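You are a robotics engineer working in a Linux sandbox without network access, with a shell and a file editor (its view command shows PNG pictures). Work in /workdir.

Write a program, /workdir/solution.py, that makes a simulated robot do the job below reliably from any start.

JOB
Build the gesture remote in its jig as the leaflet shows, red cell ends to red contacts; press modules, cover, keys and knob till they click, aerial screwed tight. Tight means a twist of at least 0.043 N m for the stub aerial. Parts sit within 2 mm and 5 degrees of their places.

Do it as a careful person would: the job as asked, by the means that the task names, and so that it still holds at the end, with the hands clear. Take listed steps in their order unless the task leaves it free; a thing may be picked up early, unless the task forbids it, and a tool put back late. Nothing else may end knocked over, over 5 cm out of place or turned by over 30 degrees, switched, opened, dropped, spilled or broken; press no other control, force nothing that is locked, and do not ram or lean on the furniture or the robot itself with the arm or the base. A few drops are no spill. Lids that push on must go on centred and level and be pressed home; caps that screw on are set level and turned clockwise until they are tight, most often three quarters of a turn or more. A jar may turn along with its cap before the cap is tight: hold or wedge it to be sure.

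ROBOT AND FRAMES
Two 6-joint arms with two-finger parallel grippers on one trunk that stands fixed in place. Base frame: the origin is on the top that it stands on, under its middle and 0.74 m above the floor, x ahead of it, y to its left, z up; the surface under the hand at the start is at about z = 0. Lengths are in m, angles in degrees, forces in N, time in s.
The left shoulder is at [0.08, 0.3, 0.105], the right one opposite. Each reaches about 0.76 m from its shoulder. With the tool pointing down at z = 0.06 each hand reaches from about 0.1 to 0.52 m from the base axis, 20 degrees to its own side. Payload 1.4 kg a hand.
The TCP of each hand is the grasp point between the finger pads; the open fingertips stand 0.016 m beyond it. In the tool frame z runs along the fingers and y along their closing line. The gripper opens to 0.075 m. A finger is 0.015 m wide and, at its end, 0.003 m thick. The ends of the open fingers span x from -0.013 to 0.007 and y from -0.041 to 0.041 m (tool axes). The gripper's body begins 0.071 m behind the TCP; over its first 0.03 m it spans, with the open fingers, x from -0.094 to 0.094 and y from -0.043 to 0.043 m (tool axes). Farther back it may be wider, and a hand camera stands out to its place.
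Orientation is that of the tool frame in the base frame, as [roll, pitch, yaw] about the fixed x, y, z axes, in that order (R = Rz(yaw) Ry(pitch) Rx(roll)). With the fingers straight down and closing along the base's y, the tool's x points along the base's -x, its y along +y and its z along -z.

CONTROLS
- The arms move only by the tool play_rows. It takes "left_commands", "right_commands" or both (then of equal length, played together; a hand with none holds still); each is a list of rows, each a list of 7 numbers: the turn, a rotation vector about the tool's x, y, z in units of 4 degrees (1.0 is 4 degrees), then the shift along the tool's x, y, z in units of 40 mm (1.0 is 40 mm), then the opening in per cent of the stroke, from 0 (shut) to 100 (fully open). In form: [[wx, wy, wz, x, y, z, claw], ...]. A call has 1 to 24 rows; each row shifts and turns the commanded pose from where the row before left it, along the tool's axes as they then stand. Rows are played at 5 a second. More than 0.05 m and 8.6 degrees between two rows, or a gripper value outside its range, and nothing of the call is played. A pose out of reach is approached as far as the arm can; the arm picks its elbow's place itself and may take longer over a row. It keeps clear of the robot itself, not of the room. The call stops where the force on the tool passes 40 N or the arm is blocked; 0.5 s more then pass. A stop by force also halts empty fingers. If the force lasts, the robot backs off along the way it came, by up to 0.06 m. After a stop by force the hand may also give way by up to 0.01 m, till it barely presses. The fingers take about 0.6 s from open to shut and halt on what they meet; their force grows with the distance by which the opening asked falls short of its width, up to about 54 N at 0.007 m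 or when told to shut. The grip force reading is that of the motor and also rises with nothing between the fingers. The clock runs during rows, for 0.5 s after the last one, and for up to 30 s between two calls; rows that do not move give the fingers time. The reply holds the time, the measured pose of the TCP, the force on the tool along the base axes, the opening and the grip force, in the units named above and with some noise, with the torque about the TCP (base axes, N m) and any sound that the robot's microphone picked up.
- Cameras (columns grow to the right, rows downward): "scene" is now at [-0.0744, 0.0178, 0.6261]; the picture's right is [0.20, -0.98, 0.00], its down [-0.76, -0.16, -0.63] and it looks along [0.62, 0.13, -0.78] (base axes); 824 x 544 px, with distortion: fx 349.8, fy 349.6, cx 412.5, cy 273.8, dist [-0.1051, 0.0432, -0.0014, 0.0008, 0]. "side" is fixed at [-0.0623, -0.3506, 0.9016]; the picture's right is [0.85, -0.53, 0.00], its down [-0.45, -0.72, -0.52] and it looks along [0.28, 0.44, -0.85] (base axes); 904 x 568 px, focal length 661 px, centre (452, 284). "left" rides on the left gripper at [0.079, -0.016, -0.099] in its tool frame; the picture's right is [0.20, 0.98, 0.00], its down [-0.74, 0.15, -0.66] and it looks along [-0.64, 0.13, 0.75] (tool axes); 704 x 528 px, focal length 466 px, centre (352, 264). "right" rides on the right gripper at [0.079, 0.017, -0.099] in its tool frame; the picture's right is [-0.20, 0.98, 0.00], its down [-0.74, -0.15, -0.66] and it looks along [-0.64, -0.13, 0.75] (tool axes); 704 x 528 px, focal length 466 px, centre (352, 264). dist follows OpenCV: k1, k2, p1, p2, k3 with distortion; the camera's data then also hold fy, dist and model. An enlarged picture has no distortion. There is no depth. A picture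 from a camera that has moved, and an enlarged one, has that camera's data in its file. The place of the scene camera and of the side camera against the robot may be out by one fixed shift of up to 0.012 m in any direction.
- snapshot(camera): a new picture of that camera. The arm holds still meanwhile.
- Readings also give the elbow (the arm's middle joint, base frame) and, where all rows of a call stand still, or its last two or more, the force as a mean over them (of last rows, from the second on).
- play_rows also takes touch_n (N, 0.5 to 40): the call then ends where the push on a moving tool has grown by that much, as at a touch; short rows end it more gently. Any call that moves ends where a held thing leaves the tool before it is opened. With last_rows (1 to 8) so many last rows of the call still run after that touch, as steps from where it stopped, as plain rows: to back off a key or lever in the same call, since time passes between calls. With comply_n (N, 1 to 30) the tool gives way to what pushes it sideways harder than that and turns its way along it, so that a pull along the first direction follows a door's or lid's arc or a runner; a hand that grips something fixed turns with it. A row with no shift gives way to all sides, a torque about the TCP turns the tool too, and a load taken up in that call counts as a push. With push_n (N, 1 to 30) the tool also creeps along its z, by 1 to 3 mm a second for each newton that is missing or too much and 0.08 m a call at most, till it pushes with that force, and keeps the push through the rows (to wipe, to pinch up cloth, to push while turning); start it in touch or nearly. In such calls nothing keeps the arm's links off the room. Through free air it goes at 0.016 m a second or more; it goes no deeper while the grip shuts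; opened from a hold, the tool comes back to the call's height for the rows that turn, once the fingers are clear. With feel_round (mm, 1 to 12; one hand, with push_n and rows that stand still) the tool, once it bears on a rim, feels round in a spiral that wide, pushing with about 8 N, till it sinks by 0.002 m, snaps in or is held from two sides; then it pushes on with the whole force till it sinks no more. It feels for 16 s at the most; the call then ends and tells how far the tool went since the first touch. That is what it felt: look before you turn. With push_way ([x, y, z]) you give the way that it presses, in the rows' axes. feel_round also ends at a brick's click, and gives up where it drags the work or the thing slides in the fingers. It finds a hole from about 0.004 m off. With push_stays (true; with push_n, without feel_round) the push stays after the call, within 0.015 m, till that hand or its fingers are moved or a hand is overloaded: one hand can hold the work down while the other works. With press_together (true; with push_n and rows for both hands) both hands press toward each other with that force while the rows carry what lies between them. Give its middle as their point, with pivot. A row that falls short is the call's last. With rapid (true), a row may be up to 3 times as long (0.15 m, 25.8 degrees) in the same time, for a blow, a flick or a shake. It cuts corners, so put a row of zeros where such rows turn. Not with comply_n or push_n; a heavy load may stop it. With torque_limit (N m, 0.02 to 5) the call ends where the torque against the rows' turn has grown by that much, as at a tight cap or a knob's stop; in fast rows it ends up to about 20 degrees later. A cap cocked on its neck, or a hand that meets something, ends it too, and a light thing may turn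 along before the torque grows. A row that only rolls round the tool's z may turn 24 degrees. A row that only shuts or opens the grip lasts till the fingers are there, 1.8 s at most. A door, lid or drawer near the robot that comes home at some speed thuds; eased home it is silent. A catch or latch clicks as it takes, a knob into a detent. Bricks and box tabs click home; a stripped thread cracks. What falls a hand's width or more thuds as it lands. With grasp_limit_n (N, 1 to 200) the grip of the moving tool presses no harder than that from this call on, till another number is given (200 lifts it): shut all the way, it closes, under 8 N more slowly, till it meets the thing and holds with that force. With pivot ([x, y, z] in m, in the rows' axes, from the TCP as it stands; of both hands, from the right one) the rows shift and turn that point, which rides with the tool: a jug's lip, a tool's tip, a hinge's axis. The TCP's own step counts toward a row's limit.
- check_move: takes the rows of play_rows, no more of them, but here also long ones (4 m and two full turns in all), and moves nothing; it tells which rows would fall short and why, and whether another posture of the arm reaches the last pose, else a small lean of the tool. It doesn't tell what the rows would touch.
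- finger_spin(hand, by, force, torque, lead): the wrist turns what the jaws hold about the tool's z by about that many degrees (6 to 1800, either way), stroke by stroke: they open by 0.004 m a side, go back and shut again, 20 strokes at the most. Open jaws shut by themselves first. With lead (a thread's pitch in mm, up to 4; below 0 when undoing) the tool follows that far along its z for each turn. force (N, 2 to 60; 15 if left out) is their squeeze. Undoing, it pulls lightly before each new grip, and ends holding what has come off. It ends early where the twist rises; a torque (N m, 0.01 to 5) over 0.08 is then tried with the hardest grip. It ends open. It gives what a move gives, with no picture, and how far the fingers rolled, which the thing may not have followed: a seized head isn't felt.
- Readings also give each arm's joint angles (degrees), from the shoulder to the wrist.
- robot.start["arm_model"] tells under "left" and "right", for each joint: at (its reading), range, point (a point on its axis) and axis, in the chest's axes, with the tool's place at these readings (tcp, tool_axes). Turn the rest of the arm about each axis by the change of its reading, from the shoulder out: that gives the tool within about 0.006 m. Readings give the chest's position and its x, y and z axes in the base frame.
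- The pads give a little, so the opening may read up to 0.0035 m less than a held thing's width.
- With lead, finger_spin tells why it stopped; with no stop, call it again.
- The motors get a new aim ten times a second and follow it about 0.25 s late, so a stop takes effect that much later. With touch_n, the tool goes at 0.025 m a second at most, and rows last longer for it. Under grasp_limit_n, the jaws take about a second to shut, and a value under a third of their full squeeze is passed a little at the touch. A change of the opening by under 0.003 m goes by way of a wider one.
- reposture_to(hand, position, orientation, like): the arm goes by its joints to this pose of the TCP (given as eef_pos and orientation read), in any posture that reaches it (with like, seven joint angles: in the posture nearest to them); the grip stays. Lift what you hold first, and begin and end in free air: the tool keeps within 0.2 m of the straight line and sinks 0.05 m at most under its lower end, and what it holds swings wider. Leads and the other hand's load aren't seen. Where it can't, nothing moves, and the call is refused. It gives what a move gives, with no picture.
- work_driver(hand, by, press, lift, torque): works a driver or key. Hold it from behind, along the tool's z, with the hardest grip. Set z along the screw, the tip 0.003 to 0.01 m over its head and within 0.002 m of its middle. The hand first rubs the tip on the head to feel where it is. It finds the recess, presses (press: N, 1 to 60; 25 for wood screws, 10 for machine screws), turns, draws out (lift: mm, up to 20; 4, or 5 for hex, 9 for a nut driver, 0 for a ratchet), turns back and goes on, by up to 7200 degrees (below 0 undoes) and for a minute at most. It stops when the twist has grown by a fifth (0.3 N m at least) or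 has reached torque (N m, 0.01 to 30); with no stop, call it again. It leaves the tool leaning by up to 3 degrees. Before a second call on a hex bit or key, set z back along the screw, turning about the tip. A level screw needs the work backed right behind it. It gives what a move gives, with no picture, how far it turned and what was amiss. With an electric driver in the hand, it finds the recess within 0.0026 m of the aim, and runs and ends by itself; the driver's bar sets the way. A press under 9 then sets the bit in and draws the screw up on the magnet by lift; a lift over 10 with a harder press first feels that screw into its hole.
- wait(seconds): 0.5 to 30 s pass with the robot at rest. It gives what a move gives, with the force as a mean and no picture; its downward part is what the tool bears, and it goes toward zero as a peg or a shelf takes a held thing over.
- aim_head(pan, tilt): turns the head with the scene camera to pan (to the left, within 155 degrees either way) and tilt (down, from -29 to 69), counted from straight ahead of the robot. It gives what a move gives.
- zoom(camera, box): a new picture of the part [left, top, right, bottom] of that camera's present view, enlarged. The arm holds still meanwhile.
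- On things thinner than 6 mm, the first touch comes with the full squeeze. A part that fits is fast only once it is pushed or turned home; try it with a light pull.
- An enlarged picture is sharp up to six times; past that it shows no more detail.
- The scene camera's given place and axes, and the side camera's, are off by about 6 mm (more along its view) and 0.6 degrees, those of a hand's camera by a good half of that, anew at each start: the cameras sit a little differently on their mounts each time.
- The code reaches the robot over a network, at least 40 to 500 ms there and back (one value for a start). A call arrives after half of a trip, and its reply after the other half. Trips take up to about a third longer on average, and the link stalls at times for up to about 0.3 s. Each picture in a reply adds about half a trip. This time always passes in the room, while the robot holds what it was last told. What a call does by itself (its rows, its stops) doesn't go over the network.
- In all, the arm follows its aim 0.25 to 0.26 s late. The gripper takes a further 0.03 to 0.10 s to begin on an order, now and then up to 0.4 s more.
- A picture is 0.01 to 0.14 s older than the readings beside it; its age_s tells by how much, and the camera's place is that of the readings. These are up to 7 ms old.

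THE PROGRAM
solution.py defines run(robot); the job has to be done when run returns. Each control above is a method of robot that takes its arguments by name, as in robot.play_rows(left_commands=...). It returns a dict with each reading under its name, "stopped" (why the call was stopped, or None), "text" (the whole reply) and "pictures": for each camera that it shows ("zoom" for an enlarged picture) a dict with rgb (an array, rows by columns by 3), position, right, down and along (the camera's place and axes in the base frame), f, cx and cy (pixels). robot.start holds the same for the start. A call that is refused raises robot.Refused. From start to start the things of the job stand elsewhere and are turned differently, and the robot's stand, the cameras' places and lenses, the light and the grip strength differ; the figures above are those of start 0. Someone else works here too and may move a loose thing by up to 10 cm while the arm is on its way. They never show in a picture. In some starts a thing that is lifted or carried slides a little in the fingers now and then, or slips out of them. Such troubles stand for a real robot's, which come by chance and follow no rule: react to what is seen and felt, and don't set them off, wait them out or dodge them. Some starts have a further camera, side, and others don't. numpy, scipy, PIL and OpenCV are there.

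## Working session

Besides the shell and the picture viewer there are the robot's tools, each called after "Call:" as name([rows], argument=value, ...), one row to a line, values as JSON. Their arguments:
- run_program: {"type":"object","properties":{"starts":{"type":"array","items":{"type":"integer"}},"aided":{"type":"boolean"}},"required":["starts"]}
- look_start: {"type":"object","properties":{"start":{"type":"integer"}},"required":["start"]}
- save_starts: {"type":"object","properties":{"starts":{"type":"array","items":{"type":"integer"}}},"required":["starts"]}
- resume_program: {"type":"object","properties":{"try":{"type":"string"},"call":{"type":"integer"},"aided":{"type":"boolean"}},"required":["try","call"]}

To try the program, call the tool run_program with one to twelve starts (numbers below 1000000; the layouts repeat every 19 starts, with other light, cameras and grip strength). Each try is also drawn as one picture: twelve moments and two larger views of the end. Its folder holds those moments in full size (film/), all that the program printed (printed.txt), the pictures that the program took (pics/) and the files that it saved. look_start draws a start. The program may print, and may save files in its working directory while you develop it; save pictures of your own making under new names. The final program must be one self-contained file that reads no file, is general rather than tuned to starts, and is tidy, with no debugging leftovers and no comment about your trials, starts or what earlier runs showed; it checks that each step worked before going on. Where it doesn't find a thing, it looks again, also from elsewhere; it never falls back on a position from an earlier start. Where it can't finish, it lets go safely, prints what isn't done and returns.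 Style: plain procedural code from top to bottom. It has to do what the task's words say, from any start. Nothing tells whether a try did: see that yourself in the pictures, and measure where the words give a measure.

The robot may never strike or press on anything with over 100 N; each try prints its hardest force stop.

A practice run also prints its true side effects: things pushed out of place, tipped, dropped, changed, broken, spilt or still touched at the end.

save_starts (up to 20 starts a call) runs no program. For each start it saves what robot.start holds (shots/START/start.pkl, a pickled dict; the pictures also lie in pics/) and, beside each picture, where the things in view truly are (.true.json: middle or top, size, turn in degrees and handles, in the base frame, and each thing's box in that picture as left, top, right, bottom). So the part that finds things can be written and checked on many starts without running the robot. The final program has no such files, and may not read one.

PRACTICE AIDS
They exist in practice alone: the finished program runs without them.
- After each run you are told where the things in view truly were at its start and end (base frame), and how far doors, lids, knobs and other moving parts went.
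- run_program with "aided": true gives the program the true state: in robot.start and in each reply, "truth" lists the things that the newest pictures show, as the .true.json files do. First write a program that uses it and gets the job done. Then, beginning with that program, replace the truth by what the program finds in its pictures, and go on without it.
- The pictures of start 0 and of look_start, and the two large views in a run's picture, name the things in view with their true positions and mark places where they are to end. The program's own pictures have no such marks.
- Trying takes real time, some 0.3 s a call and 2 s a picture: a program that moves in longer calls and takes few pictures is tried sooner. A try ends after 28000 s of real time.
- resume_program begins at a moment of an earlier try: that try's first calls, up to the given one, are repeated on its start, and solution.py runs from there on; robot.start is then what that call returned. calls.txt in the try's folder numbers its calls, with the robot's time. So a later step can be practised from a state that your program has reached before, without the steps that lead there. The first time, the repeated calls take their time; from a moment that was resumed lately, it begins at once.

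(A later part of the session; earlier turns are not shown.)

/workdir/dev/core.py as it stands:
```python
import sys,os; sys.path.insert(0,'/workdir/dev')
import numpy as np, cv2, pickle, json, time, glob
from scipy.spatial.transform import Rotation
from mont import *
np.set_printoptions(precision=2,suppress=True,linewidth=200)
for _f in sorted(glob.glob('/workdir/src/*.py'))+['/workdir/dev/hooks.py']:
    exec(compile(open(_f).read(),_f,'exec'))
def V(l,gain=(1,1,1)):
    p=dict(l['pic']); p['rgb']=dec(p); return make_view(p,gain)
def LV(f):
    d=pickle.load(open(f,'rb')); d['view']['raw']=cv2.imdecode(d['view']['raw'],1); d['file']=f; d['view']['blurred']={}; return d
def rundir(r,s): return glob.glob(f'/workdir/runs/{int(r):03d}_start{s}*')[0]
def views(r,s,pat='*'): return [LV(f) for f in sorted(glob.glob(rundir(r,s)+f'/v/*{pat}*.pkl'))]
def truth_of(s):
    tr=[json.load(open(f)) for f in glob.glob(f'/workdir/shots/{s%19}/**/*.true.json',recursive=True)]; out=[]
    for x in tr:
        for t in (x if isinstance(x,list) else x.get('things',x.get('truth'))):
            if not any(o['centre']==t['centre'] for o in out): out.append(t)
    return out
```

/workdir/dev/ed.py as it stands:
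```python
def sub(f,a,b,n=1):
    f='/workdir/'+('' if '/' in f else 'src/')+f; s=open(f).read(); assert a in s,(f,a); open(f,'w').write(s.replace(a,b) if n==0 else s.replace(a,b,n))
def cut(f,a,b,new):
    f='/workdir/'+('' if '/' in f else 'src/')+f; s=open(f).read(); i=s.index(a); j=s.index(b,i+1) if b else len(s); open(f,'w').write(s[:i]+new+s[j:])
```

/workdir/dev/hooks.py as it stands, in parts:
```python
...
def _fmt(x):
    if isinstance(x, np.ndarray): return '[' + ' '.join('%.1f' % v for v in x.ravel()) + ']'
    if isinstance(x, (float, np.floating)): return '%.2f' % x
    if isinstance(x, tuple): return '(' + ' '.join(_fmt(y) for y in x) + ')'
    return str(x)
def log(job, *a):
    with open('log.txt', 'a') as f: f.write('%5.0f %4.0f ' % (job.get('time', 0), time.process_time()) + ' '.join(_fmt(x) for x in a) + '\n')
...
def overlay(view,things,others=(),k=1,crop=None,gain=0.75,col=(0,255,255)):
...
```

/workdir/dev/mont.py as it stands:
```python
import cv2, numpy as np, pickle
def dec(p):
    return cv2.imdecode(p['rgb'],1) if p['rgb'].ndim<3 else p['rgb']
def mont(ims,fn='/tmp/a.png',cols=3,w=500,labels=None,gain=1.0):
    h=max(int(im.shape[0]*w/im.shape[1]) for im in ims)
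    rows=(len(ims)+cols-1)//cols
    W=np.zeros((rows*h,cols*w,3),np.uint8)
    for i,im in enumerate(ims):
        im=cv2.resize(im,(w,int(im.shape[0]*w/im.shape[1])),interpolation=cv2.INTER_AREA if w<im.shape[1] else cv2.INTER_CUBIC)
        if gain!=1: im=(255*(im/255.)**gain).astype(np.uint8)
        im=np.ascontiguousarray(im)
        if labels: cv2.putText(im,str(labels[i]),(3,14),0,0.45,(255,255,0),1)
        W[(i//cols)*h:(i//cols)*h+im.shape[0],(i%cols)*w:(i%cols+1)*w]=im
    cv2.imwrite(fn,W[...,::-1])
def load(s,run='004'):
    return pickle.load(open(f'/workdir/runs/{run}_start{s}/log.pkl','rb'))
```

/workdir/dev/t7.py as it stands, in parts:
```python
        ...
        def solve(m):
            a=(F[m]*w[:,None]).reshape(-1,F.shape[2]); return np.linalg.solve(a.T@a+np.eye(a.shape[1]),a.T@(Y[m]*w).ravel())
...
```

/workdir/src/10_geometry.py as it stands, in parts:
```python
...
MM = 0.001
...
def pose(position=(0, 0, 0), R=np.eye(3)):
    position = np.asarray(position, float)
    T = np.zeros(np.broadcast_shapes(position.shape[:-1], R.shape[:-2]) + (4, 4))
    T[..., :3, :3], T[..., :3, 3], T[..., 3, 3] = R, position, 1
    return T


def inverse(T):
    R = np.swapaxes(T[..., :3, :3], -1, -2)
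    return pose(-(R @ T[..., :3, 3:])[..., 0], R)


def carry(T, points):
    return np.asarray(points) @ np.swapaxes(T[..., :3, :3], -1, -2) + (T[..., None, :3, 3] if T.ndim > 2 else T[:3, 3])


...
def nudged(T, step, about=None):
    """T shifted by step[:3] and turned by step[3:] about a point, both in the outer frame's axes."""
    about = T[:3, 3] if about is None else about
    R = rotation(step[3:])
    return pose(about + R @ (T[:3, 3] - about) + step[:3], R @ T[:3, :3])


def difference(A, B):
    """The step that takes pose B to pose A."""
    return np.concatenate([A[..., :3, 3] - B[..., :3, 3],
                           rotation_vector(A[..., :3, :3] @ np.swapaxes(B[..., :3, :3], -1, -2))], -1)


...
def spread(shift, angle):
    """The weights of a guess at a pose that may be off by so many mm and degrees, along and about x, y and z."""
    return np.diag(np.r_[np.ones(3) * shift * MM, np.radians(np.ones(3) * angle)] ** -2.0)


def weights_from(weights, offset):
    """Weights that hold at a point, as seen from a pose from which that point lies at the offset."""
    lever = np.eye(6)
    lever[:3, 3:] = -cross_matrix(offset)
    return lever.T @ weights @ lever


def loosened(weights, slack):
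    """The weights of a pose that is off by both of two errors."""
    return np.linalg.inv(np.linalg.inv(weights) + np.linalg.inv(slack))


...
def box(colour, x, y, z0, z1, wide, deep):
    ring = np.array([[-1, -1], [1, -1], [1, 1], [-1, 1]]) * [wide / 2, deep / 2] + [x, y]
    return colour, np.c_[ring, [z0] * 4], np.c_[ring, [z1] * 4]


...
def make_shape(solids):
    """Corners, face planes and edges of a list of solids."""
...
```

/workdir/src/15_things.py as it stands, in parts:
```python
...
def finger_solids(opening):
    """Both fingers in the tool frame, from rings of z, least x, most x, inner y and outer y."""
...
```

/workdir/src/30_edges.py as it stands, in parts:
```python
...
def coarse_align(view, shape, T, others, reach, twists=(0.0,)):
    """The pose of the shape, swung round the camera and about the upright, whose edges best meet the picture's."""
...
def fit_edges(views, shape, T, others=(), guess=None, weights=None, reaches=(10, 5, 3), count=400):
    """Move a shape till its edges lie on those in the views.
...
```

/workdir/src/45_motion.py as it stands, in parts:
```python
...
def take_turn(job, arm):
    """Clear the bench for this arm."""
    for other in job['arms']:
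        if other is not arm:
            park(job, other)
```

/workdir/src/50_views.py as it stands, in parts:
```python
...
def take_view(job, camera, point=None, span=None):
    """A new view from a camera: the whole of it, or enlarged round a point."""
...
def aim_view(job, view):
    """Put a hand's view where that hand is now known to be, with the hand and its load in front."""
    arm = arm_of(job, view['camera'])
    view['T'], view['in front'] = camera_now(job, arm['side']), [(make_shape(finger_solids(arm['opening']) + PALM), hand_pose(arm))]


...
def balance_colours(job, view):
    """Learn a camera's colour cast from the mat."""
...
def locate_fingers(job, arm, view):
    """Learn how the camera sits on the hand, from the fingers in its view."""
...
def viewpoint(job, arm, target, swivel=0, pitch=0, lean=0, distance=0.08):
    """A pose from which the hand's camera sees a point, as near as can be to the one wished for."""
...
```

View /tmp/a.png

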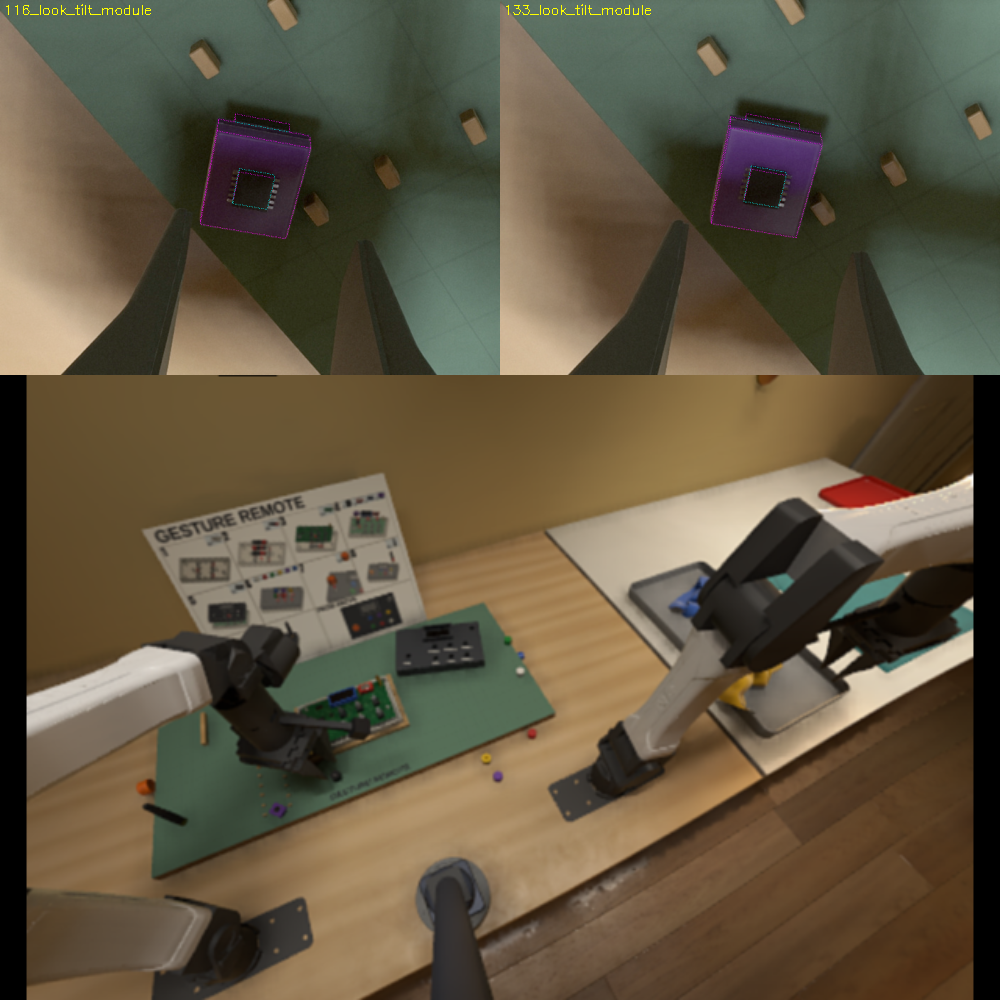

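```bash
cd /workdir; cat > dev/t22.py <<'EOF'
from core import *
ims=[]
for pat in ('116_','133_'):
    d=views(20,26,pat)[0]; v=d['view']; B=d['bench']
    for h in (4.5,9):
        P=make_shape([box('jig', x, y + dy, 0, h, 5.5, 3.5) for x in (-170, -130) for y in (-38, -74, -110) for dy in (-8.5, 8.5)])
        ims.append(overlay(v,[(P,B)],k=1)[:360,200:])
cv2.imwrite('/tmp/a.png',np.vstack([np.hstack(ims[:2]),np.hstack(ims[2:])])[...,::-1])
EOF
python dev/t22.py; cat src/50_views.py
```

```text
# ---------------------------------------------------------------- cameras, and where they truly are

MAT_TINT = np.log([COLOURS['mat'][0] / COLOURS['mat'][1], 1, COLOURS['mat'][2] / COLOURS['mat'][1]])
GROUND, SURROUND = make_shape(TABLE), make_shape(JIG + MAT)


def arm_of(job, camera):
    return next((arm for arm in job['arms'] if arm['side'] == camera), None)


def camera_now(job, camera):
    arm, eye = arm_of(job, camera), job['eyes'][camera]
    return hand_pose(arm) @ arm['mount'] @ arm['camera'] if arm else camera_pose(eye['picture']) @ eye['fix']


def zoom_box(job, camera, point, span):
    """The part of a camera's view that shows about that many metres round a point."""
    picture = job['eyes'][camera]['picture']
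    x, y, z = carry(inverse(camera_now(job, camera)), point)
    flat, size = np.array([x, y]) / z, np.array(picture['rgb'].shape[1::-1])
    if picture.get('dist') is not None:
        flat = flat * (1 + picture['dist'][0] * (flat @ flat) + picture['dist'][1] * (flat @ flat) ** 2)
    half = size / 2 * np.clip(span / z * picture['f'] / size[1], 1 / 6, 1)
    centre = np.clip(flat * picture['f'] + [picture['cx'], picture['cy']], half, size - half)
    return [int(round(v)) for v in np.r_[centre - half, centre + half]]


def take_view(job, camera, point=None, span=None):
    """A new view from a camera: the whole of it, or enlarged round a point."""
    arm, eye = arm_of(job, camera), job['eyes'][camera]
    if point is None:
        picture = eye['picture'] = note_reply(job, job['robot'].snapshot(camera=camera))['pictures'][camera]
    else:
        picture = note_reply(job, job['robot'].zoom(camera=camera, box=zoom_box(job, camera, point, span)))['pictures']['zoom']
    view = {**make_view(picture, (1, 1, 1) if eye['gain'] is None else eye['gain']), 'camera': camera}
    if arm:
        arm['read'] = view['T'] @ inverse(arm['camera'])
        aim_view(job, view)
    else:
        view['T'] = view['T'] @ eye['fix']
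    return view


def aim_view(job, view):
    """Put a hand's view where that hand is now known to be, with the hand and its load in front."""
    arm = arm_of(job, view['camera'])
    view['T'], view['in front'] = camera_now(job, arm['side']), [(make_shape(finger_solids(arm['opening']) + PALM), hand_pose(arm))]


def bench_things(job):
    return [(job['bench shape'], job['bench']), (GROUND, job['bench'])]


def picture_grid(view, count=30):
    return np.stack(np.meshgrid(*[np.linspace(3, size - 4, count) for size in view['size']]), -1).reshape(-1, 2)


def gain_from_mat(colours):
    """The gains that give the mat its known tint, from colours that are mostly the mat's."""
    bright = colours[colours.sum(1) >= np.median(colours.sum(1))] + 1.0
    return np.exp(MAT_TINT - np.median(np.log(bright / bright[:, 1:2]), 0)).astype(np.float32)


def balance_colours(job, view):
    """Learn a camera's colour cast from the mat."""
    grid = picture_grid(view, 50)
    expected = look_along(view, bench_things(job) + loose_things(job) + view['in front'], grid)[4]
    colours = sample(cv2.blur(view['raw'], (5, 5)).astype(np.float32), grid[expected == PALETTE.index('mat')])
    greenness = np.log((colours[:, 1] + 1) / (colours[:, 0] + 1))
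    if len(colours) > 50:
        view['gain'] = job['eyes'][view['camera']]['gain'] = gain_from_mat(colours[np.abs(greenness - np.median(greenness)) < 0.12])


def find_bench(job):
    """Find the mat and the jig on it; they fix the frame in which everything else is measured."""
    view = take_view(job, 'scene')
    step = 4 * MM
    x, y = np.meshgrid(np.arange(0.0, 0.72, step), np.arange(-0.8, 0.8, step))
    pixels = project(view, np.stack([x, y, 0 * x + MAT_TOP], -1))
    plan = sample(smooth_image(view, 1.0), pixels) + 1
    usable = in_picture(view, pixels) & (plan.sum(2) > 0.5 * np.median(plan.sum(2)))
    greenness = np.log(plan[..., 1] / plan[..., 0])
    mat_level = np.percentile(greenness[usable], 92)
    is_mat = usable & (np.abs(greenness - mat_level) < 0.12)
    view['gain'] = job['eyes']['scene']['gain'] = gain_from_mat(plan[is_mat])
    evidence = np.where(is_mat, 1.0, np.where(usable & (greenness < mat_level), -1.0, 0.0)).astype(np.float32)
    u, v = np.meshgrid(np.arange(-55, 56) * step, np.arange(-100, 101) * step)
    best = (-np.inf, None)
    for facing in range(-105, -74, 3):
        right, away, _ = np.moveaxis(np.stack([u, v, 0 * u], -1) @ turn(UP, facing) / MM, -1, 0)
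        pattern = np.where((np.abs(right) < 340) & (np.abs(away - 15) < 160), 1.0, -1.0)
        pattern[(np.abs(right) < 92) & (np.abs(away) < 60)] = -3.0
        _, score, _, (column, row) = cv2.minMaxLoc(cv2.matchTemplate(evidence, pattern.astype(np.float32), cv2.TM_CCORR))
        best = max(best, (score, pose([x[0, column + 55], y[row + 100, 0], MAT_TOP], turn(UP, facing))), key=lambda pair: pair[0])
    shape, T = job['bench shape'], best[1]
    T = fit_edges([view], shape, T, [(GROUND, T)], weights=spread(12, 1.2), reaches=(8, 5, 3), count=900)[0]
    close = take_view(job, 'scene', T[:3, 3], 0.2)
    T = coarse_align(close, shape, T, [(GROUND, T)], 25)
    T, share, _ = fit_edges([view, close], shape, T, [(GROUND, T)], weights=spread(12, 1.2), reaches=(6, 4, 3, 2), count=900)
    log(job, 'bench', share, T[:3, 3] / MM, heading(T[:3, 0]))  #DEV
    if share < 0.25:
        return False
    job['bench'] = pose(at_height(view, project(view, T[:3, 3]), MAT_TOP), turn(UP, heading(T[:3, 0])))
    job['eyes']['scene']['fix'] = inverse(view['T'] @ inverse(job['eyes']['scene']['fix'])) @ job['bench'] @ inverse(T) @ view['T']
    return True


def held_things(arm):
    return [] if arm['held'] is None else [(arm['held']['shape'], hand_pose(arm) @ arm['in hand'])]


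def locate_hand(job, arm, view, mm=2.0, degrees=0.5, learn=False):
    """Correct where a hand is taken to be, by the bench in its view. Gives the share of the bench's edges that were met."""
    shape, bench, hand = job['bench shape'], job['bench'], hand_pose(arm)
    others = [(GROUND, bench)] + loose_things(job, arm['held']) + held_things(arm)
    prior = weights_from(spread(mm, degrees), hand[:3, 3] - bench[:3, 3])
    scale = view['f'] / job['eyes'][arm['side']]['picture']['f']
    reaches = [int(r * scale ** 0.7) for r in (14, 8, 4, 3)]
    fits = [fit_edges([view], shape, bench, others, bench, prior, reaches, 700)]
    for further in (0, -0.01, 0.01) if learn else ():
        for T, reach, twists in ((bench, 70, (-5, -2.5, 0, 2.5, 5)), (max(fits, key=lambda fit: fit[1])[0], 28, (-1.5, 0, 1.5))):
            T = coarse_align(view, shape, shifted(T, further * view['T'][:3, 2]), others, reach, twists)
            fits.append(fit_edges([view], shape, T, others, bench, prior, reaches, 500))
    T, share, weights = max(fits, key=lambda fit: fit[1])
    log(job, 'locate', arm['side'], share, difference(bench @ inverse(T) @ hand, hand) * DEV_UNITS)  #DEV
    if share > 0.2:
        arm['fix'] = bench @ inverse(T) @ arm['fix']
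        aim_view(job, view)
        if learn:
            seen = weights_from(weights - 0.99 * prior, bench[:3, 3] - hand[:3, 3])
            arm['sightings'].append((joints_for(arm, arm['read']), view['T'], loosened(seen, spread(0.5, 0.15))))
    return share


def locate_remote(job, arm, view):
    """Correct a hand's place by the remote alone, which has a little play in its jig."""
    bench = job['bench']
    others = [(SURROUND, bench), (GROUND, bench)] + loose_things(job, arm['held']) + held_things(arm)
    scale = view['f'] / job['eyes'][arm['side']]['picture']['f']
    T, share, _ = fit_edges([view], job['remote shape'], bench, others, bench, spread([0.7, 0.7, 0.3], [0.15, 0.15, 0.5]),
                            [int(r * scale ** 0.7) for r in (5, 3, 2)], 700)
    log(job, 'remote', share, difference(T, bench) * DEV_UNITS)  #DEV
    if share > 0.25:
        arm['fix'] = bench @ inverse(T) @ arm['fix']
        aim_view(job, view)


def locate_fingers(job, arm, view):
    """Learn how the camera sits on the hand, from the fingers in its view."""
    hand, fingers = hand_pose(arm), make_shape(finger_solids(arm['opening']))
    local = {**view, 'T': arm['camera'], 'in front': []}
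    known = inverse(arm['mount'])
    if 'mount weights' not in arm:
        arm['mount weights'] = weights_from(spread(3, 0.3), arm['camera'][:3, 3])
        T = coarse_align(local, fingers, known, [], 20)
    else:
        T = known
    T, share, weights = fit_edges([local], fingers, T, [], known, arm['mount weights'], (8, 4, 3))
    log(job, 'fingers', arm['side'], share, difference(T, np.eye(4)) * DEV_UNITS)  #DEV
    if share > 0.12:
        arm['mount'], arm['mount weights'] = inverse(T), loosened(weights, spread(0.7, 0.3))
        aim_view(job, view)


def viewpoint(job, arm, target, swivel=0, pitch=0, lean=0, distance=0.08):
    """A pose from which the hand's camera sees a point, as near as can be to the one wished for."""
    wish = np.array([swivel, pitch, lean, distance])
    trials = np.stack(np.meshgrid(swivel + np.arange(-60, 61, 20), np.arange(-20, 61, 10), [0, lean],
                                  np.arange(0.08, 0.36, 0.02)), -1).reshape(-1, 4)
    T = tool_pose(target, heading(target - arm['foot']) + trials[:, 0], trials[:, 1], trials[:, 2])
    T = shifted(T, -trials[:, 3:] * (T[:, :3, :3] @ unit(np.array([-0.45, 0, 1]))) - 0.045 * T[:, :3, 0])
    chart = widened(height_map(fixed_things(job) + loose_things(job, arm['held']), target, 0.5, 0.005), 0.02)
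    swept = carry(T, load_points(arm))
    clear = (swept[..., 2] > np.maximum(heights_at(chart, swept) + 0.015, 0.085)).all(1)
    q = joints_to_reach(arm, T)
    clear &= (joint_room(q) > 4) & (body_gap(arm, q) > 0.02)
    cost = np.where(clear, np.sum(((trials - wish) / [30, 15, 15, 0.05]) ** 2, 1), np.inf)
    if not np.isfinite(cost.min()):
        raise RuntimeError('no place to look from')
    return T[cost.argmin()]


def calibrate_arm(job, arm):
    """Look at the tray from several sides to learn the arm's errors."""
    take_turn(job, arm)
    for count, wish in enumerate([(0, 5, 0), (70, 0, 0), (20, 30, 18), (-20, 0, -18), (-70, 0, 0)]):
        set_opening(arm, (0.075, 0.02)[count % 2])
        travel(job, arm, viewpoint(job, arm, carry(job['bench'], 0.01 * UP), *wish))
        view = take_view(job, arm['side'])
        if not arm['sightings']:
            balance_colours(job, view)
        locate_fingers(job, arm, view)
        locate_hand(job, arm, view, *((6, 1.5) if arm['sightings'] else (12, 4)), learn=True)
        log_view(job, 'calibrate', view, bench_things(job)[:1] + view['in front'])  #DEV
        if arm['sightings']:
            calibrate(arm)
        arm['fix'] = np.eye(4)
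    log(job, 'errors', arm['errors'] / ERROR_SIZES)  #DEV
    if len(arm['sightings']) < 2:
        raise RuntimeError('the %s hand could not see the tray' % arm['side'])
```

View /tmp/a.png

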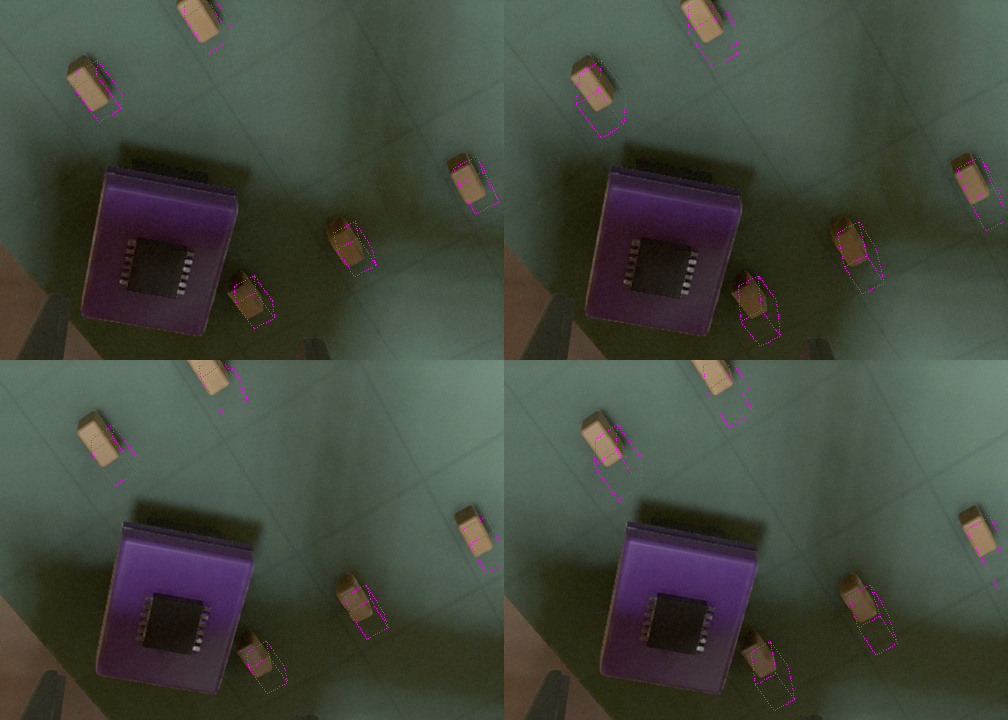

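```bash
cd /workdir; for s in 20 21 22 23 26 38; do echo == $s; grep -h "fingers [lr]" runs/020_start$s/log.txt | awk '{printf "%s %s [%s %s %s] | ", substr($4,1,1),$5,$6,$7,$8}'; echo; done; python - <<'EOF'
import sys; sys.path.insert(0,'/workdir/dev')
from core import *
ims=[]
for d in views(20,26,'calibrate')[:5:2]+views(20,26,'116_')+views(20,26,'hand_buzzer')[:1]+views(20,26,'calibrate')[1:2]:
    v=d['view']; im=overlay(v,[v['in front'][0]]+(d['things'][:1] if 'hand' in d['tag'] else []),k=1,gain=0.55); ims.append(cv2.resize(im,(528,396),interpolation=cv2.INTER_AREA) if 0 else im[128:,52:652])
cv2.imwrite('/tmp/a.png',np.vstack([np.hstack(ims[:2]),np.hstack(ims[3:5])])[...,::-1])
EOF
```

```text
== 20
l 0.53 [[-1.7 1.2 -2.0] | l 0.54 [[-1.5 1.0 -1.8] | l 0.54 [[-1.8 1.2 -1.6] | l 0.54 [[-1.6 1.0 -1.7] | l 0.56 [[-1.8 1.2 -1.5] | r 0.44 [[0.8 -2.5 -3.0] | r 0.48 [[0.9 -2.8 -3.1] | r 0.54 [[1.1 -2.6 -4.2] | r 0.50 [[1.3 -2.6 -4.2] | r 0.58 [[1.1 -2.7 -4.4] | 
== 21
l 0.50 [[-0.2 -0.2 0.2] | l 0.50 [[-0.0 -0.4 0.3] | l 0.52 [[-0.3 -0.3 0.1] | l 0.53 [[0.3 -0.4 -0.0] | l 0.53 [[-0.1 -0.3 0.1] | r 0.53 [[-1.0 -1.8 -1.1] | r 0.50 [[-0.7 -1.8 -1.0] | r 0.55 [[-0.9 -1.9 -0.9] | r 0.52 [[-0.7 -1.8 -0.7] | r 0.49 [[-1.1 -1.8 -0.6] | 
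== 22
l 0.41 [[-4.0 -1.4 -1.4] | l 0.54 [[-3.3 -1.6 -1.4] | l 0.50 [[-4.4 -1.1 -0.4] | l 0.54 [[-3.9 -1.4 -0.5] | l 0.53 [[-4.7 -1.1 0.3] | r 0.34 [[-0.5 -3.1 -2.2] | r 0.13 [[-0.5 -3.2 -2.2] | r 0.40 [[-0.8 -3.2 -2.0] | r 0.13 [[-0.8 -3.1 -2.4] | r 0.36 [[-1.3 -2.9 -1.9] | 
== 23
l 0.36 [[1.1 5.3 0.4] | l 0.48 [[1.4 4.7 1.7] | l 0.44 [[0.5 5.2 2.6] | l 0.51 [[1.2 4.8 2.4] | l 0.48 [[0.5 5.1 2.8] | r 0.45 [[1.7 1.0 -0.1] | r 0.55 [[1.7 1.0 -0.3] | r 0.53 [[1.6 0.9 -0.3] | r 0.52 [[1.8 1.0 -0.2] | r 0.50 [[1.6 0.9 -0.2] | 
== 26
l 0.35 [[-3.7 -2.6 -2.8] | l 0.40 [[-3.4 -1.2 -3.0] | l 0.34 [[-5.7 -1.1 -1.6] | l 0.36 [[-4.6 -0.8 -1.8] | l 0.34 [[-5.8 -1.2 -1.1] | r 0.39 [[3.9 -1.2 0.3] | r 0.47 [[4.3 -1.2 -0.5] | r 0.50 [[4.3 -1.1 -0.8] | r 0.48 [[4.5 -1.1 -0.9] | r 0.52 [[4.2 -1.2 -1.0] | 
== 38
l 0.46 [[-0.6 -3.6 0.3] | l 0.45 [[-0.5 -3.9 0.6] | l 0.47 [[-1.0 -3.7 0.7] | l 0.49 [[-0.7 -3.8 0.5] | l 0.50 [[-0.9 -3.8 0.3] | r 0.30 [[0.1 1.7 1.2] | r 0.40 [[1.2 1.7 1.6] | r 0.40 [[0.1 1.0 3.0] | r 0.45 [[1.0 1.5 2.2] | r 0.43 [[-0.2 1.1 3.4] | 
```

View /tmp/a.png

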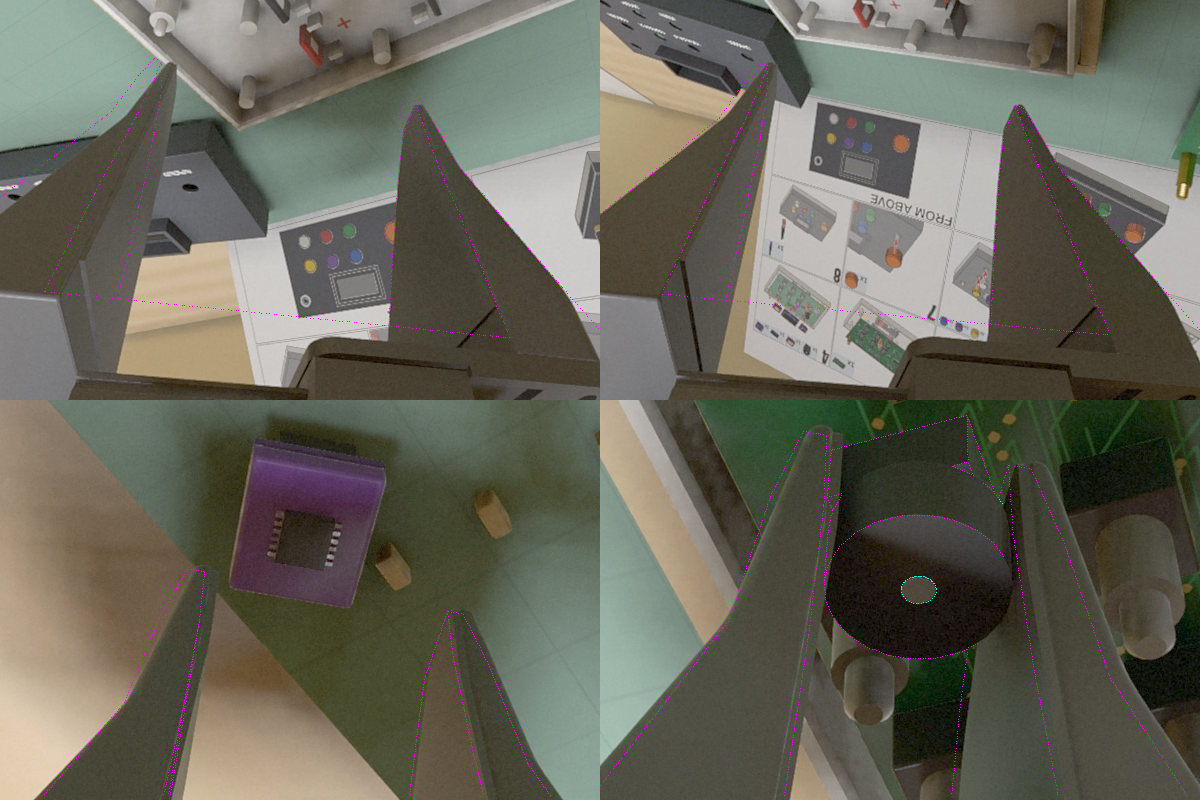

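```bash
cd /workdir; cat src/30_edges.py | sed -n '/^def visible_edges/,$p'; grep -A5 "^def loosened" src/*.py | cut -d- -f2-
```

```text
def visible_edges(view, shape, T, others=(), count=500):
    """Points on the edges of a shape that the view should show, with the colours to expect on both sides."""
    front = shape['planes'][:, :3] @ carry(inverse(T), view['T'][:3, 3]) > shape['planes'][:, 3]
    a, b = shape['faces'].T
    sharp = np.sum(shape['planes'][a, :3] * shape['planes'][b, :3], 1) < 0.8
    drawn = (front[a] != front[b]) | (front[a] & front[b] & sharp)
    corners = carry(T, shape['corners'])
    ahead = (corners - view['T'][:3, 3]) @ view['T'][:3, 2] > 0.02
    drawn &= ahead[shape['edges']].all(1)
    edges, owner, outline = shape['edges'][drawn], shape['owner'][a[drawn]], (front[a] != front[b])[drawn]
    if not len(edges):
        return None
    pixels = project(view, corners)
    spans = pixels[edges[:, 1]] - pixels[edges[:, 0]]
    lengths = np.linalg.norm(spans, axis=1) + 1e-9
    ends = np.cumsum(lengths)
    stations = np.arange(1.0, ends[-1], max(2.5, ends[-1] / 20000))
    on = np.searchsorted(ends, stations)
    share = (1 - (ends[on] - stations) / lengths[on])[:, None]
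    points = corners[edges[on, 0]] * (1 - share) + corners[edges[on, 1]] * share
    at = project(view, points)
    keep = np.flatnonzero(in_picture(view, at, 4))
    if len(keep) < 4:
        return None
    keep = keep[np.linspace(0, len(keep) - 1, min(len(keep), 2 * count)).astype(int)]
    on, points, at = on[keep], points[keep], at[keep]
    across = unit(spans[on][:, ::-1] * [1, -1])
    seen = look_along(view, [(shape, T)] + list(others), np.r_[at - 0.6 * across, at + 0.6 * across])
    distance, which, solid, normal, names = [np.stack(np.split(x, 2)) for x in seen]
    colour = PALETTE_RGB[names] * lighting(0.25 * (1 + normal[..., 2:]) ** 2)
    depth = np.linalg.norm(points - view['T'][:3, 3], axis=1)
    slack = 0.0004 + 3 * depth / view['f']
    own = (which == 0) & ((np.abs(distance - depth) < slack) | ((solid == owner[on]) & outline[on]))
    shown = own.any(0) & (own | (distance > depth - 2 * slack)).all(0)
    tints = np.log(colour + DARKNESS)
    step = tints[1] - tints[0]
    plain = ~(np.linalg.norm(step, axis=1) > 0.35) | (names[0] == names[1]) | (names == PALETTE.index('white')).any(0)
    distinct = (~plain | (np.sum(normal[0] * normal[1], 1) < 0.8) | (np.isnan(colour[0, :, 0]) != np.isnan(colour[1, :, 0]))
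                | ~(np.abs(distance[0] - np.minimum(distance[1], 9)) < 6 * slack))
    keep = shown & distinct
    if keep.sum() < 4:
        return None
    return {'points': carry(inverse(T), points[keep]), 'across': across[keep], 'plain': plain[keep],
            'before': colour[0, keep], 'after': colour[1, keep], 'names': names[:, keep]}


def edge_evidence(image, edges, pixels, reach):
    """For offsets across each edge: how steeply the picture changes there, and how well its two sides suit the edge."""
    across = edges['across'][:, None]
    offsets = np.arange(-reach - 3, reach + 4)[None, :, None]
    line = pixels[:, None] + offsets * across
    along = across[..., ::-1] * [1, -1]
    profile = (sample(image, line - along) + sample(image, line) + sample(image, line + along)) / 3
    change = profile[:, 4:-2] - profile[:, 2:-4]
    plain = edges['plain'][:, None]
    expected = unit(np.nan_to_num(edges['after'] - edges['before']))[:, None]
    steep = np.where(plain, np.linalg.norm(change, axis=2), np.sum(change * expected, 2))
    tints = np.log(profile + DARKNESS)
    strength = np.linalg.norm(tints[:, 4:-2] - tints[:, 2:-4], axis=2)
    index = tint_index(profile)
    suit = TINT_SUITS[edges['names'][0][:, None], index[:, 1:-5]] * TINT_SUITS[edges['names'][1][:, None], index[:, 5:-1]]
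    quality = strength ** 2 / (strength ** 2 + 0.1 ** 2) * (steep > 0) * (0.1 + 0.9 * suit) * np.where(plain, 0.6, 1.0)
    return steep, quality


def edge_peaks(image, edges, pixels, reach):
    """The three likeliest offsets of each edge in the picture, in pixels, and their qualities."""
    steep, quality = edge_evidence(image, edges, pixels, reach + 1)
    left, mid, right = steep[:, :-2], steep[:, 1:-1], steep[:, 2:]
    peak = (mid > left) & (mid >= right)
    offset = np.arange(-reach, reach + 1) + np.clip(0.5 * (left - right) / np.minimum(left - 2 * mid + right, -1e-6), -0.5, 0.5)
    quality = quality[:, 1:-1] * peak * np.sqrt(np.clip(mid / (mid.max(1, keepdims=True) + 1e-6), 0, 1))
    best = np.argsort(-quality, axis=1)[:, :3]
    return np.take_along_axis(offset, best, 1), np.take_along_axis(quality, best, 1)


def pixel_slopes(view, points, about):
    """How the pixels of the points move when these shift, and turn about a point."""
    local = carry(inverse(view['T']), points)
    slopes = np.zeros((len(points), 2, 3))
    slopes[:, 0, 0] = slopes[:, 1, 1] = 1
    slopes[:, :, 2] = -local[:, :2] / local[:, 2:]
    slopes = slopes * (view['f'] / local[:, 2])[:, None, None] @ view['T'][:3, :3].T
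    return np.concatenate([slopes, np.cross((points - about)[:, None], slopes)], 2)


def coarse_align(view, shape, T, others, reach, twists=(0.0,)):
    """The pose of the shape, swung round the camera and about the upright, whose edges best meet the picture's."""
    edges = visible_edges(view, shape, T, list(others) + view['in front'], 300)
    if edges is None:
        return T
    stride = max(1, int(round(reach / 14)))
    tints = np.log(smooth_image(view, 0.5 + 0.6 * stride) + DARKNESS)
    expected = unit(np.nan_to_num(np.log((edges['after'] + DARKNESS) / (edges['before'] + DARKNESS))))[:, None]
    steps = np.arange(-reach, reach + 1, stride)
    shifts = np.stack(np.meshgrid(steps, steps), -1).reshape(-1, 2)
    best = (-np.inf, T)
    for twist in twists:
        trial = nudged(T, np.r_[0, 0, 0, UP * np.radians(twist)], carry(T, shape['middle']))
        pixels = project(view, carry(trial, edges['points']))
        spots, across = pixels[:, None] + shifts, edges['across'][:, None] * stride
        change = sample(tints, spots + across) - sample(tints, spots - across)
        gain = np.where(edges['plain'][:, None], 0.3 * np.linalg.norm(change, axis=2), np.sum(change * expected, 2))
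        score = np.tanh(gain / 0.3).sum(0)
        if score.max() > best[0]:
            middle = pixels.mean(0)
            swing = turn_between(rays(view, middle), rays(view, middle + shifts[score.argmax()]))
            best = (score.max(), nudged(trial, np.r_[0, 0, 0, rotation_vector(swing)], view['T'][:3, 3]))
    return best[1]


def fit_edges(views, shape, T, others=(), guess=None, weights=None, reaches=(10, 5, 3), count=400):
    """Move a shape till its edges lie on those in the views.

    Gives the pose, the share of the expected edges that were met, and the weights of the result.
    """
    guess = T if guess is None else guess
    weights = spread(30, 30) if weights is None else weights
    images = [smooth_image(view) for view in views]
    share, total = 0.0, weights
    for reach in reaches:
        found = []
        for view, image in zip(views, images):
            edges = visible_edges(view, shape, T, list(others) + view['in front'], count)
            if edges is not None:
                pixels = project(view, carry(T, edges['points']))
                found.append((view, edges, pixels) + edge_peaks(image, edges, pixels, reach))
        if not found:
            return T, 0.0, weights
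        for width in np.linspace(0.7, 0.35, 4) * reach:
            total, pull, met, wanted = weights.copy(), weights @ difference(guess, T), 0.0, 0.0
            for view, edges, pixels, offsets, qualities in found:
                points = carry(T, edges['points'])
                gaps = offsets - np.sum((project(view, points) - pixels) * edges['across'], 1)[:, None]
                votes = qualities * np.exp(-0.5 * (gaps / width) ** 2)
                pick = votes.argmax(1)[:, None]
                gap, vote = np.take_along_axis(gaps, pick, 1)[:, 0], np.take_along_axis(votes, pick, 1)[:, 0]
                slopes = np.einsum('ni,nij->nj', edges['across'], pixel_slopes(view, points, T[:3, 3]))
                trust = vote * min(1.0, 60 / len(vote)) / max(0.8, 0.5 * width) ** 2
                total += slopes.T @ (slopes * trust[:, None])
                pull += slopes.T @ (gap * trust)
                met += vote.sum()
                wanted += np.where(edges['plain'], 0.6, 1.0).sum()
            T = nudged(T, np.linalg.solve(total, pull))
            share = met / wanted
    return T, share, total


src/10_geometry.py:def loosened(weights, slack):
    """The weights of a pose that is off by both of two errors."""
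    return np.linalg.inv(np.linalg.inv(weights) + np.linalg.inv(slack))


# ---------------------------------------------------------------- shapes, built from convex solids given in mm
```

```bash
cd /workdir; cat > dev/t23.py <<'EOF'
from core import *
def one(view,cam,known):
    fingers=view['in front'][0][0]; op=None
    return fingers
for r,s in [(20,20),(20,22),(20,23),(20,26),(20,38),(17,37)]:
    job=pickle.load(open(glob.glob(rundir(r,s)+'/cp/*calibrated*')[0],'rb'))[0]
    vs=views(r,s,'calibrate')
    for a,arm in enumerate(job['arms']):
        out=[]; t0=time.time()
        for k,d in enumerate(vs[5*a:5*a+5]):
            fingers=make_shape(finger_solids((0.075,0.02)[k%2])); local={**d['view'],'T':arm['camera'],'in front':[]}
            prior=weights_from(spread(3,0.3),arm['camera'][:3,3])
            starts=[coarse_align(local,fingers,pose(depth*MM*arm['camera'][:3,2]),[],24) for depth in (-6,-3,0,3,6)]
            fits=[fit_edges([local],fingers,T,[],np.eye(4),prior,(8,4,3)) for T in starts]
            T,share,W=max(fits,key=lambda f:f[1])
            out.append('%.2f %s'%(share,_fmt(carry(T,[0,0,0.012])/MM-[0,0,12])))
        print(s,arm['side'][0],' | '.join(out),'old',_fmt(carry(inverse(arm['mount']),[0,0,0.012])/MM-[0,0,12]),'%.1fs'%(time.time()-t0))
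EOF
python dev/t23.py
```

```text
Traceback (most recent call last):
  File "/workdir/dev/t23.py", line 16, in <module>
    out.append('%.2f %s'%(share,_fmt(carry(T,[0,0,0.012])/MM-[0,0,12])))
                                ^^^^
NameError: name '_fmt' is not defined
```

```bash
cd /workdir; sed -i 's/^from core import \*/from core import *\nfrom core import _fmt/' dev/t23.py; python dev/t23.py
```

```text
20 l 0.53 [-1.7 1.2 -1.7] | 0.54 [-2.5 1.2 -0.2] | 0.55 [-1.8 1.2 -2.0] | 0.54 [-2.3 1.2 -0.8] | 0.57 [-1.8 1.2 -2.0] old [-1.8 1.1 -1.5] 0.9s
20 r 0.60 [1.5 -2.7 -5.6] | 0.54 [0.8 -2.8 -4.0] | 0.61 [1.4 -2.7 -5.5] | 0.51 [2.5 -2.3 -6.4] | 0.61 [1.1 -2.7 -5.0] old [1.2 -2.8 -4.4] 0.9s
22 l 0.52 [-4.9 -1.3 1.0] | 0.55 [-5.3 -1.1 2.4] | 0.55 [-4.8 -1.2 0.7] | 0.57 [-5.5 -1.1 2.3] | 0.52 [-4.8 -1.2 0.8] old [-4.8 -1.2 0.3] 0.8s
22 r 0.36 [-0.7 -3.2 -1.8] | 0.48 [-4.7 -1.3 4.3] | 0.40 [-5.6 -1.9 4.6] | 0.42 [-4.0 -1.3 3.5] | 0.39 [-5.3 -0.8 3.8] old [-1.4 -3.1 -1.9] 0.8s
23 l 0.49 [0.4 5.2 3.6] | 0.48 [-0.2 5.3 5.1] | 0.49 [0.2 5.2 3.8] | 0.50 [2.0 4.6 1.5] | 0.50 [-0.1 5.3 4.5] old [0.5 5.1 2.8] 0.8s
23 r 0.51 [1.9 0.9 -1.3] | 0.54 [2.7 1.2 -2.0] | 0.53 [1.6 1.0 -0.9] | 0.51 [3.7 1.4 -4.0] | 0.48 [2.0 1.5 -1.5] old [1.6 0.8 -0.2] 0.8s
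26 l 0.44 [-7.6 0.5 2.7] | 0.52 [-5.6 -0.2 1.6] | 0.46 [-7.9 0.4 3.3] | 0.53 [-6.2 -0.1 1.9] | 0.47 [-7.6 0.5 2.9] old [-5.8 -1.4 -1.1] 0.8s
26 r 0.54 [4.5 -1.2 -2.2] | 0.50 [5.6 -0.9 -2.9] | 0.51 [4.2 -1.2 -0.8] | 0.49 [6.5 -0.6 -4.7] | 0.54 [4.5 -1.2 -2.1] old [4.3 -1.2 -1.0] 0.8s
38 l 0.49 [-0.3 -3.6 -1.0] | 0.46 [1.8 -4.3 -3.3] | 0.51 [-0.5 -3.7 -0.8] | 0.48 [2.1 -4.3 -3.6] | 0.51 [-0.3 -3.6 -1.0] old [-1.1 -3.8 0.3] 0.9s
38 r 0.49 [-0.4 1.2 4.8] | 0.44 [0.4 1.4 4.1] | 0.51 [-0.4 1.2 4.5] | 0.44 [3.4 2.2 -2.2] | 0.51 [-0.4 1.2 4.4] old [-0.3 1.0 3.4] 0.8s
37 l 0.53 [0.5 0.8 -3.3] | 0.50 [2.5 0.1 -5.6] | 0.50 [0.2 0.8 -2.7] | 0.52 [1.2 0.5 -3.5] | 0.55 [0.2 0.8 -2.8] old [0.0 0.7 -2.1] 0.8s
37 r 0.52 [-0.2 -0.8 -2.7] | 0.52 [-0.3 -0.7 -2.1] | 0.55 [-0.3 -0.8 -2.5] | 0.51 [1.7 -0.3 -4.7] | 0.50 [-0.7 -0.9 -1.1] old [-0.6 -0.6 -2.3] 0.8s
```

```bash
cd /workdir; python - <<'EOF'
import sys; sys.path.insert(0,'dev')
from ed import *
f='src/50_views.py'
cut(f,"def locate_fingers(","def viewpoint(",'''def locate_fingers(job, arm, views):
    """Learn how the camera sits on the hand, from the fingers in its views; the last of these is new."""
    camera, along = arm['camera'], arm['camera'][:3, 2]
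    shots = [({**view, 'T': camera, 'in front': []}, make_shape(finger_solids(view['opening']))) for view in views]
    axes = np.kron(np.eye(2), camera[:3, :3])
    prior = weights_from(axes @ spread([3, 3, 6], 0.3) @ axes.T, camera[:3, 3])

    def fit(shot, T, reaches):
        return fit_edges([shot[0]], shot[1], T, [], np.eye(4), prior, reaches)

    starts = [fit(shots[-1], coarse_align(*shots[-1], pose(depth * MM * along), [], 24), (8, 4, 3)) for depth in range(-12, 13, 3)]
    starts = [inverse(arm['mount'])] + [T for T, _, _ in sorted(starts, key=lambda start: -start[1])[:2]]
    fits = max(([fit(shot, T, (4, 3)) for shot in shots] for T in starts), key=lambda fits: sum(share for _, share, _ in fits))
    weights = [share ** 2 * loosened(weights, spread(0.3, 0.1)) for _, share, weights in fits]
    pull = sum(weight @ difference(T, np.eye(4)) for weight, (T, _, _) in zip(weights, fits))
    arm['mount'] = inverse(nudged(np.eye(4), np.linalg.solve(prior / 100 + sum(weights), pull)))
    log(job, 'fingers', arm['side'], np.array([100 * fit[1] for fit in fits]), carry(inverse(arm['mount']), [0, 0, 0.012]) / MM - [0, 0, 12])  #DEV
    aim_view(job, views[-1])


''')
sub(f,"""    take_turn(job, arm)
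    for count, wish in""","""    take_turn(job, arm)
    views = []
    for count, wish in""")
sub(f,"""        view = take_view(job, arm['side'])
        if not arm['sightings']:
            balance_colours(job, view)
        locate_fingers(job, arm, view)
""","""        view = {**take_view(job, arm['side']), 'opening': arm['opening']}
        views.append(view)
        if not arm['sightings']:
            balance_colours(job, view)
        locate_fingers(job, arm, views)
""")
EOF
cat > dev/t23.py <<'EOF'
import core
from core import *
from core import _fmt
core.log=lambda job,*a: out.append(a)
for r,s in [(20,20),(20,21),(20,22),(20,23),(20,26),(20,38),(17,37),(17,4)]:
    job=pickle.load(open(glob.glob(rundir(r,s)+'/cp/*calibrated*')[0],'rb'))[0]
    vs=views(r,s,'calibrate')
    for a,arm in enumerate(job['arms']):
        out=[]; t0=time.time(); old=arm['mount']; arm['mount']=np.eye(4); V=[]
        for k,d in enumerate(vs[5*a:5*a+5]):
            V.append({**d['view'],'opening':(0.075,0.02)[k%2]}); locate_fingers(job,arm,V)
        print(s,arm['side'][0],' '.join(_fmt(o[3]) for o in out),out[-1][2].round(),'old',_fmt(carry(inverse(old),[0,0,0.012])/MM-[0,0,12]),'%.1fs'%(time.time()-t0))
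EOF
python dev/t23.py
```

```text
20 l [-1.8 1.2 -1.5] [-1.8 1.1 -1.6] [-1.8 1.1 -1.7] [-1.9 1.1 -1.5] [-1.8 1.1 -1.7] [53. 53. 55. 53. 57.] old [-1.8 1.1 -1.5] 2.2s
20 r [1.4 -2.7 -5.5] [1.6 -2.6 -5.6] [1.5 -2.6 -5.4] [1.6 -2.6 -5.4] [1.4 -2.6 -5.2] [60. 53. 60. 50. 61.] old [1.2 -2.8 -4.4] 2.1s
21 l [-0.1 -0.2 0.3] [-0.3 -0.2 0.7] [-0.1 -0.2 0.0] [0.1 -0.3 -0.4] [0.1 -0.3 -0.4] [52. 50. 52. 53. 53.] old [-0.1 -0.3 0.1] 2.0s
21 r [-0.7 -1.9 -1.8] [-0.2 -1.7 -2.3] [-0.3 -1.8 -2.3] [-0.4 -1.7 -2.1] [-0.5 -1.8 -2.0] [54. 51. 56. 51. 51.] old [-1.0 -1.9 -0.6] 2.0s
22 l [-4.9 -1.2 1.0] [-4.7 -1.3 1.0] [-4.7 -1.3 0.9] [-4.8 -1.3 1.0] [-4.9 -1.3 1.2] [52. 54. 54. 54. 54.] old [-4.8 -1.2 0.3] 2.0s
22 r [-6.4 -1.8 6.8] [-6.1 -1.7 6.5] [-6.1 -1.7 6.6] [-6.5 -1.7 7.6] [-6.4 -1.8 7.2] [47. 50. 49. 48. 48.] old [-1.4 -3.1 -1.9] 1.7s
23 l [0.4 5.2 3.6] [0.5 5.1 3.4] [0.5 5.1 3.4] [0.6 5.0 3.3] [0.2 5.2 4.2] [49. 48. 49. 45. 50.] old [0.5 5.1 2.8] 1.9s
23 r [1.9 0.9 -1.2] [2.4 1.1 -2.0] [2.1 1.0 -1.6] [2.2 1.1 -1.6] [2.2 1.1 -1.5] [50. 55. 54. 50. 49.] old [1.6 0.8 -0.2] 1.9s
26 l [-8.2 0.4 4.7] [-7.7 0.3 4.4] [-7.9 0.3 4.4] [-7.4 0.2 3.4] [-7.6 0.2 3.6] [51. 47. 54. 53. 52.] old [-5.8 -1.4 -1.1] 1.9s
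26 r [4.4 -1.2 -1.8] [4.9 -1.1 -2.1] [4.7 -1.1 -2.0] [4.9 -1.0 -2.3] [4.8 -1.1 -2.3] [52. 49. 52. 45. 55.] old [4.3 -1.2 -1.0] 1.9s
38 l [-0.4 -3.7 -0.6] [-0.1 -3.8 -0.7] [-0.2 -3.8 -0.7] [0.1 -3.9 -0.9] [-0.1 -3.8 -0.8] [50. 46. 51. 43. 53.] old [-1.1 -3.8 0.3] 1.9s
38 r [-0.5 1.1 5.3] [-0.3 1.2 5.0] [-0.3 1.2 4.7] [-0.2 1.2 4.7] [-0.2 1.2 4.5] [49. 44. 51. 43. 51.] old [-0.3 1.0 3.4] 2.0s
37 l [0.6 0.8 -3.4] [0.9 0.6 -3.5] [0.7 0.7 -3.2] [0.8 0.6 -3.2] [0.7 0.7 -3.2] [52. 49. 52. 51. 55.] old [0.0 0.7 -2.1] 2.0s
37 r [-0.4 -0.8 -2.4] [-0.3 -0.7 -2.3] [-0.3 -0.7 -2.3] [-0.1 -0.7 -2.4] [-0.2 -0.7 -2.5] [54. 51. 56. 48. 52.] old [-0.6 -0.6 -2.3] 2.0s
4 l [-7.2 -0.6 5.0] [-7.0 -0.7 5.1] [-7.2 -0.6 5.3] [-7.1 -0.7 5.1] [-6.9 -0.7 4.6] [48. 43. 49. 42. 47.] old [-4.4 -0.0 -2.7] 2.0s
4 r [0.2 -0.1 1.0] [0.7 0.1 0.9] [0.4 0.0 1.0] [0.4 0.1 1.1] [0.3 0.0 1.3] [52. 52. 54. 51. 45.] old [0.1 0.2 1.3] 2.0s
```

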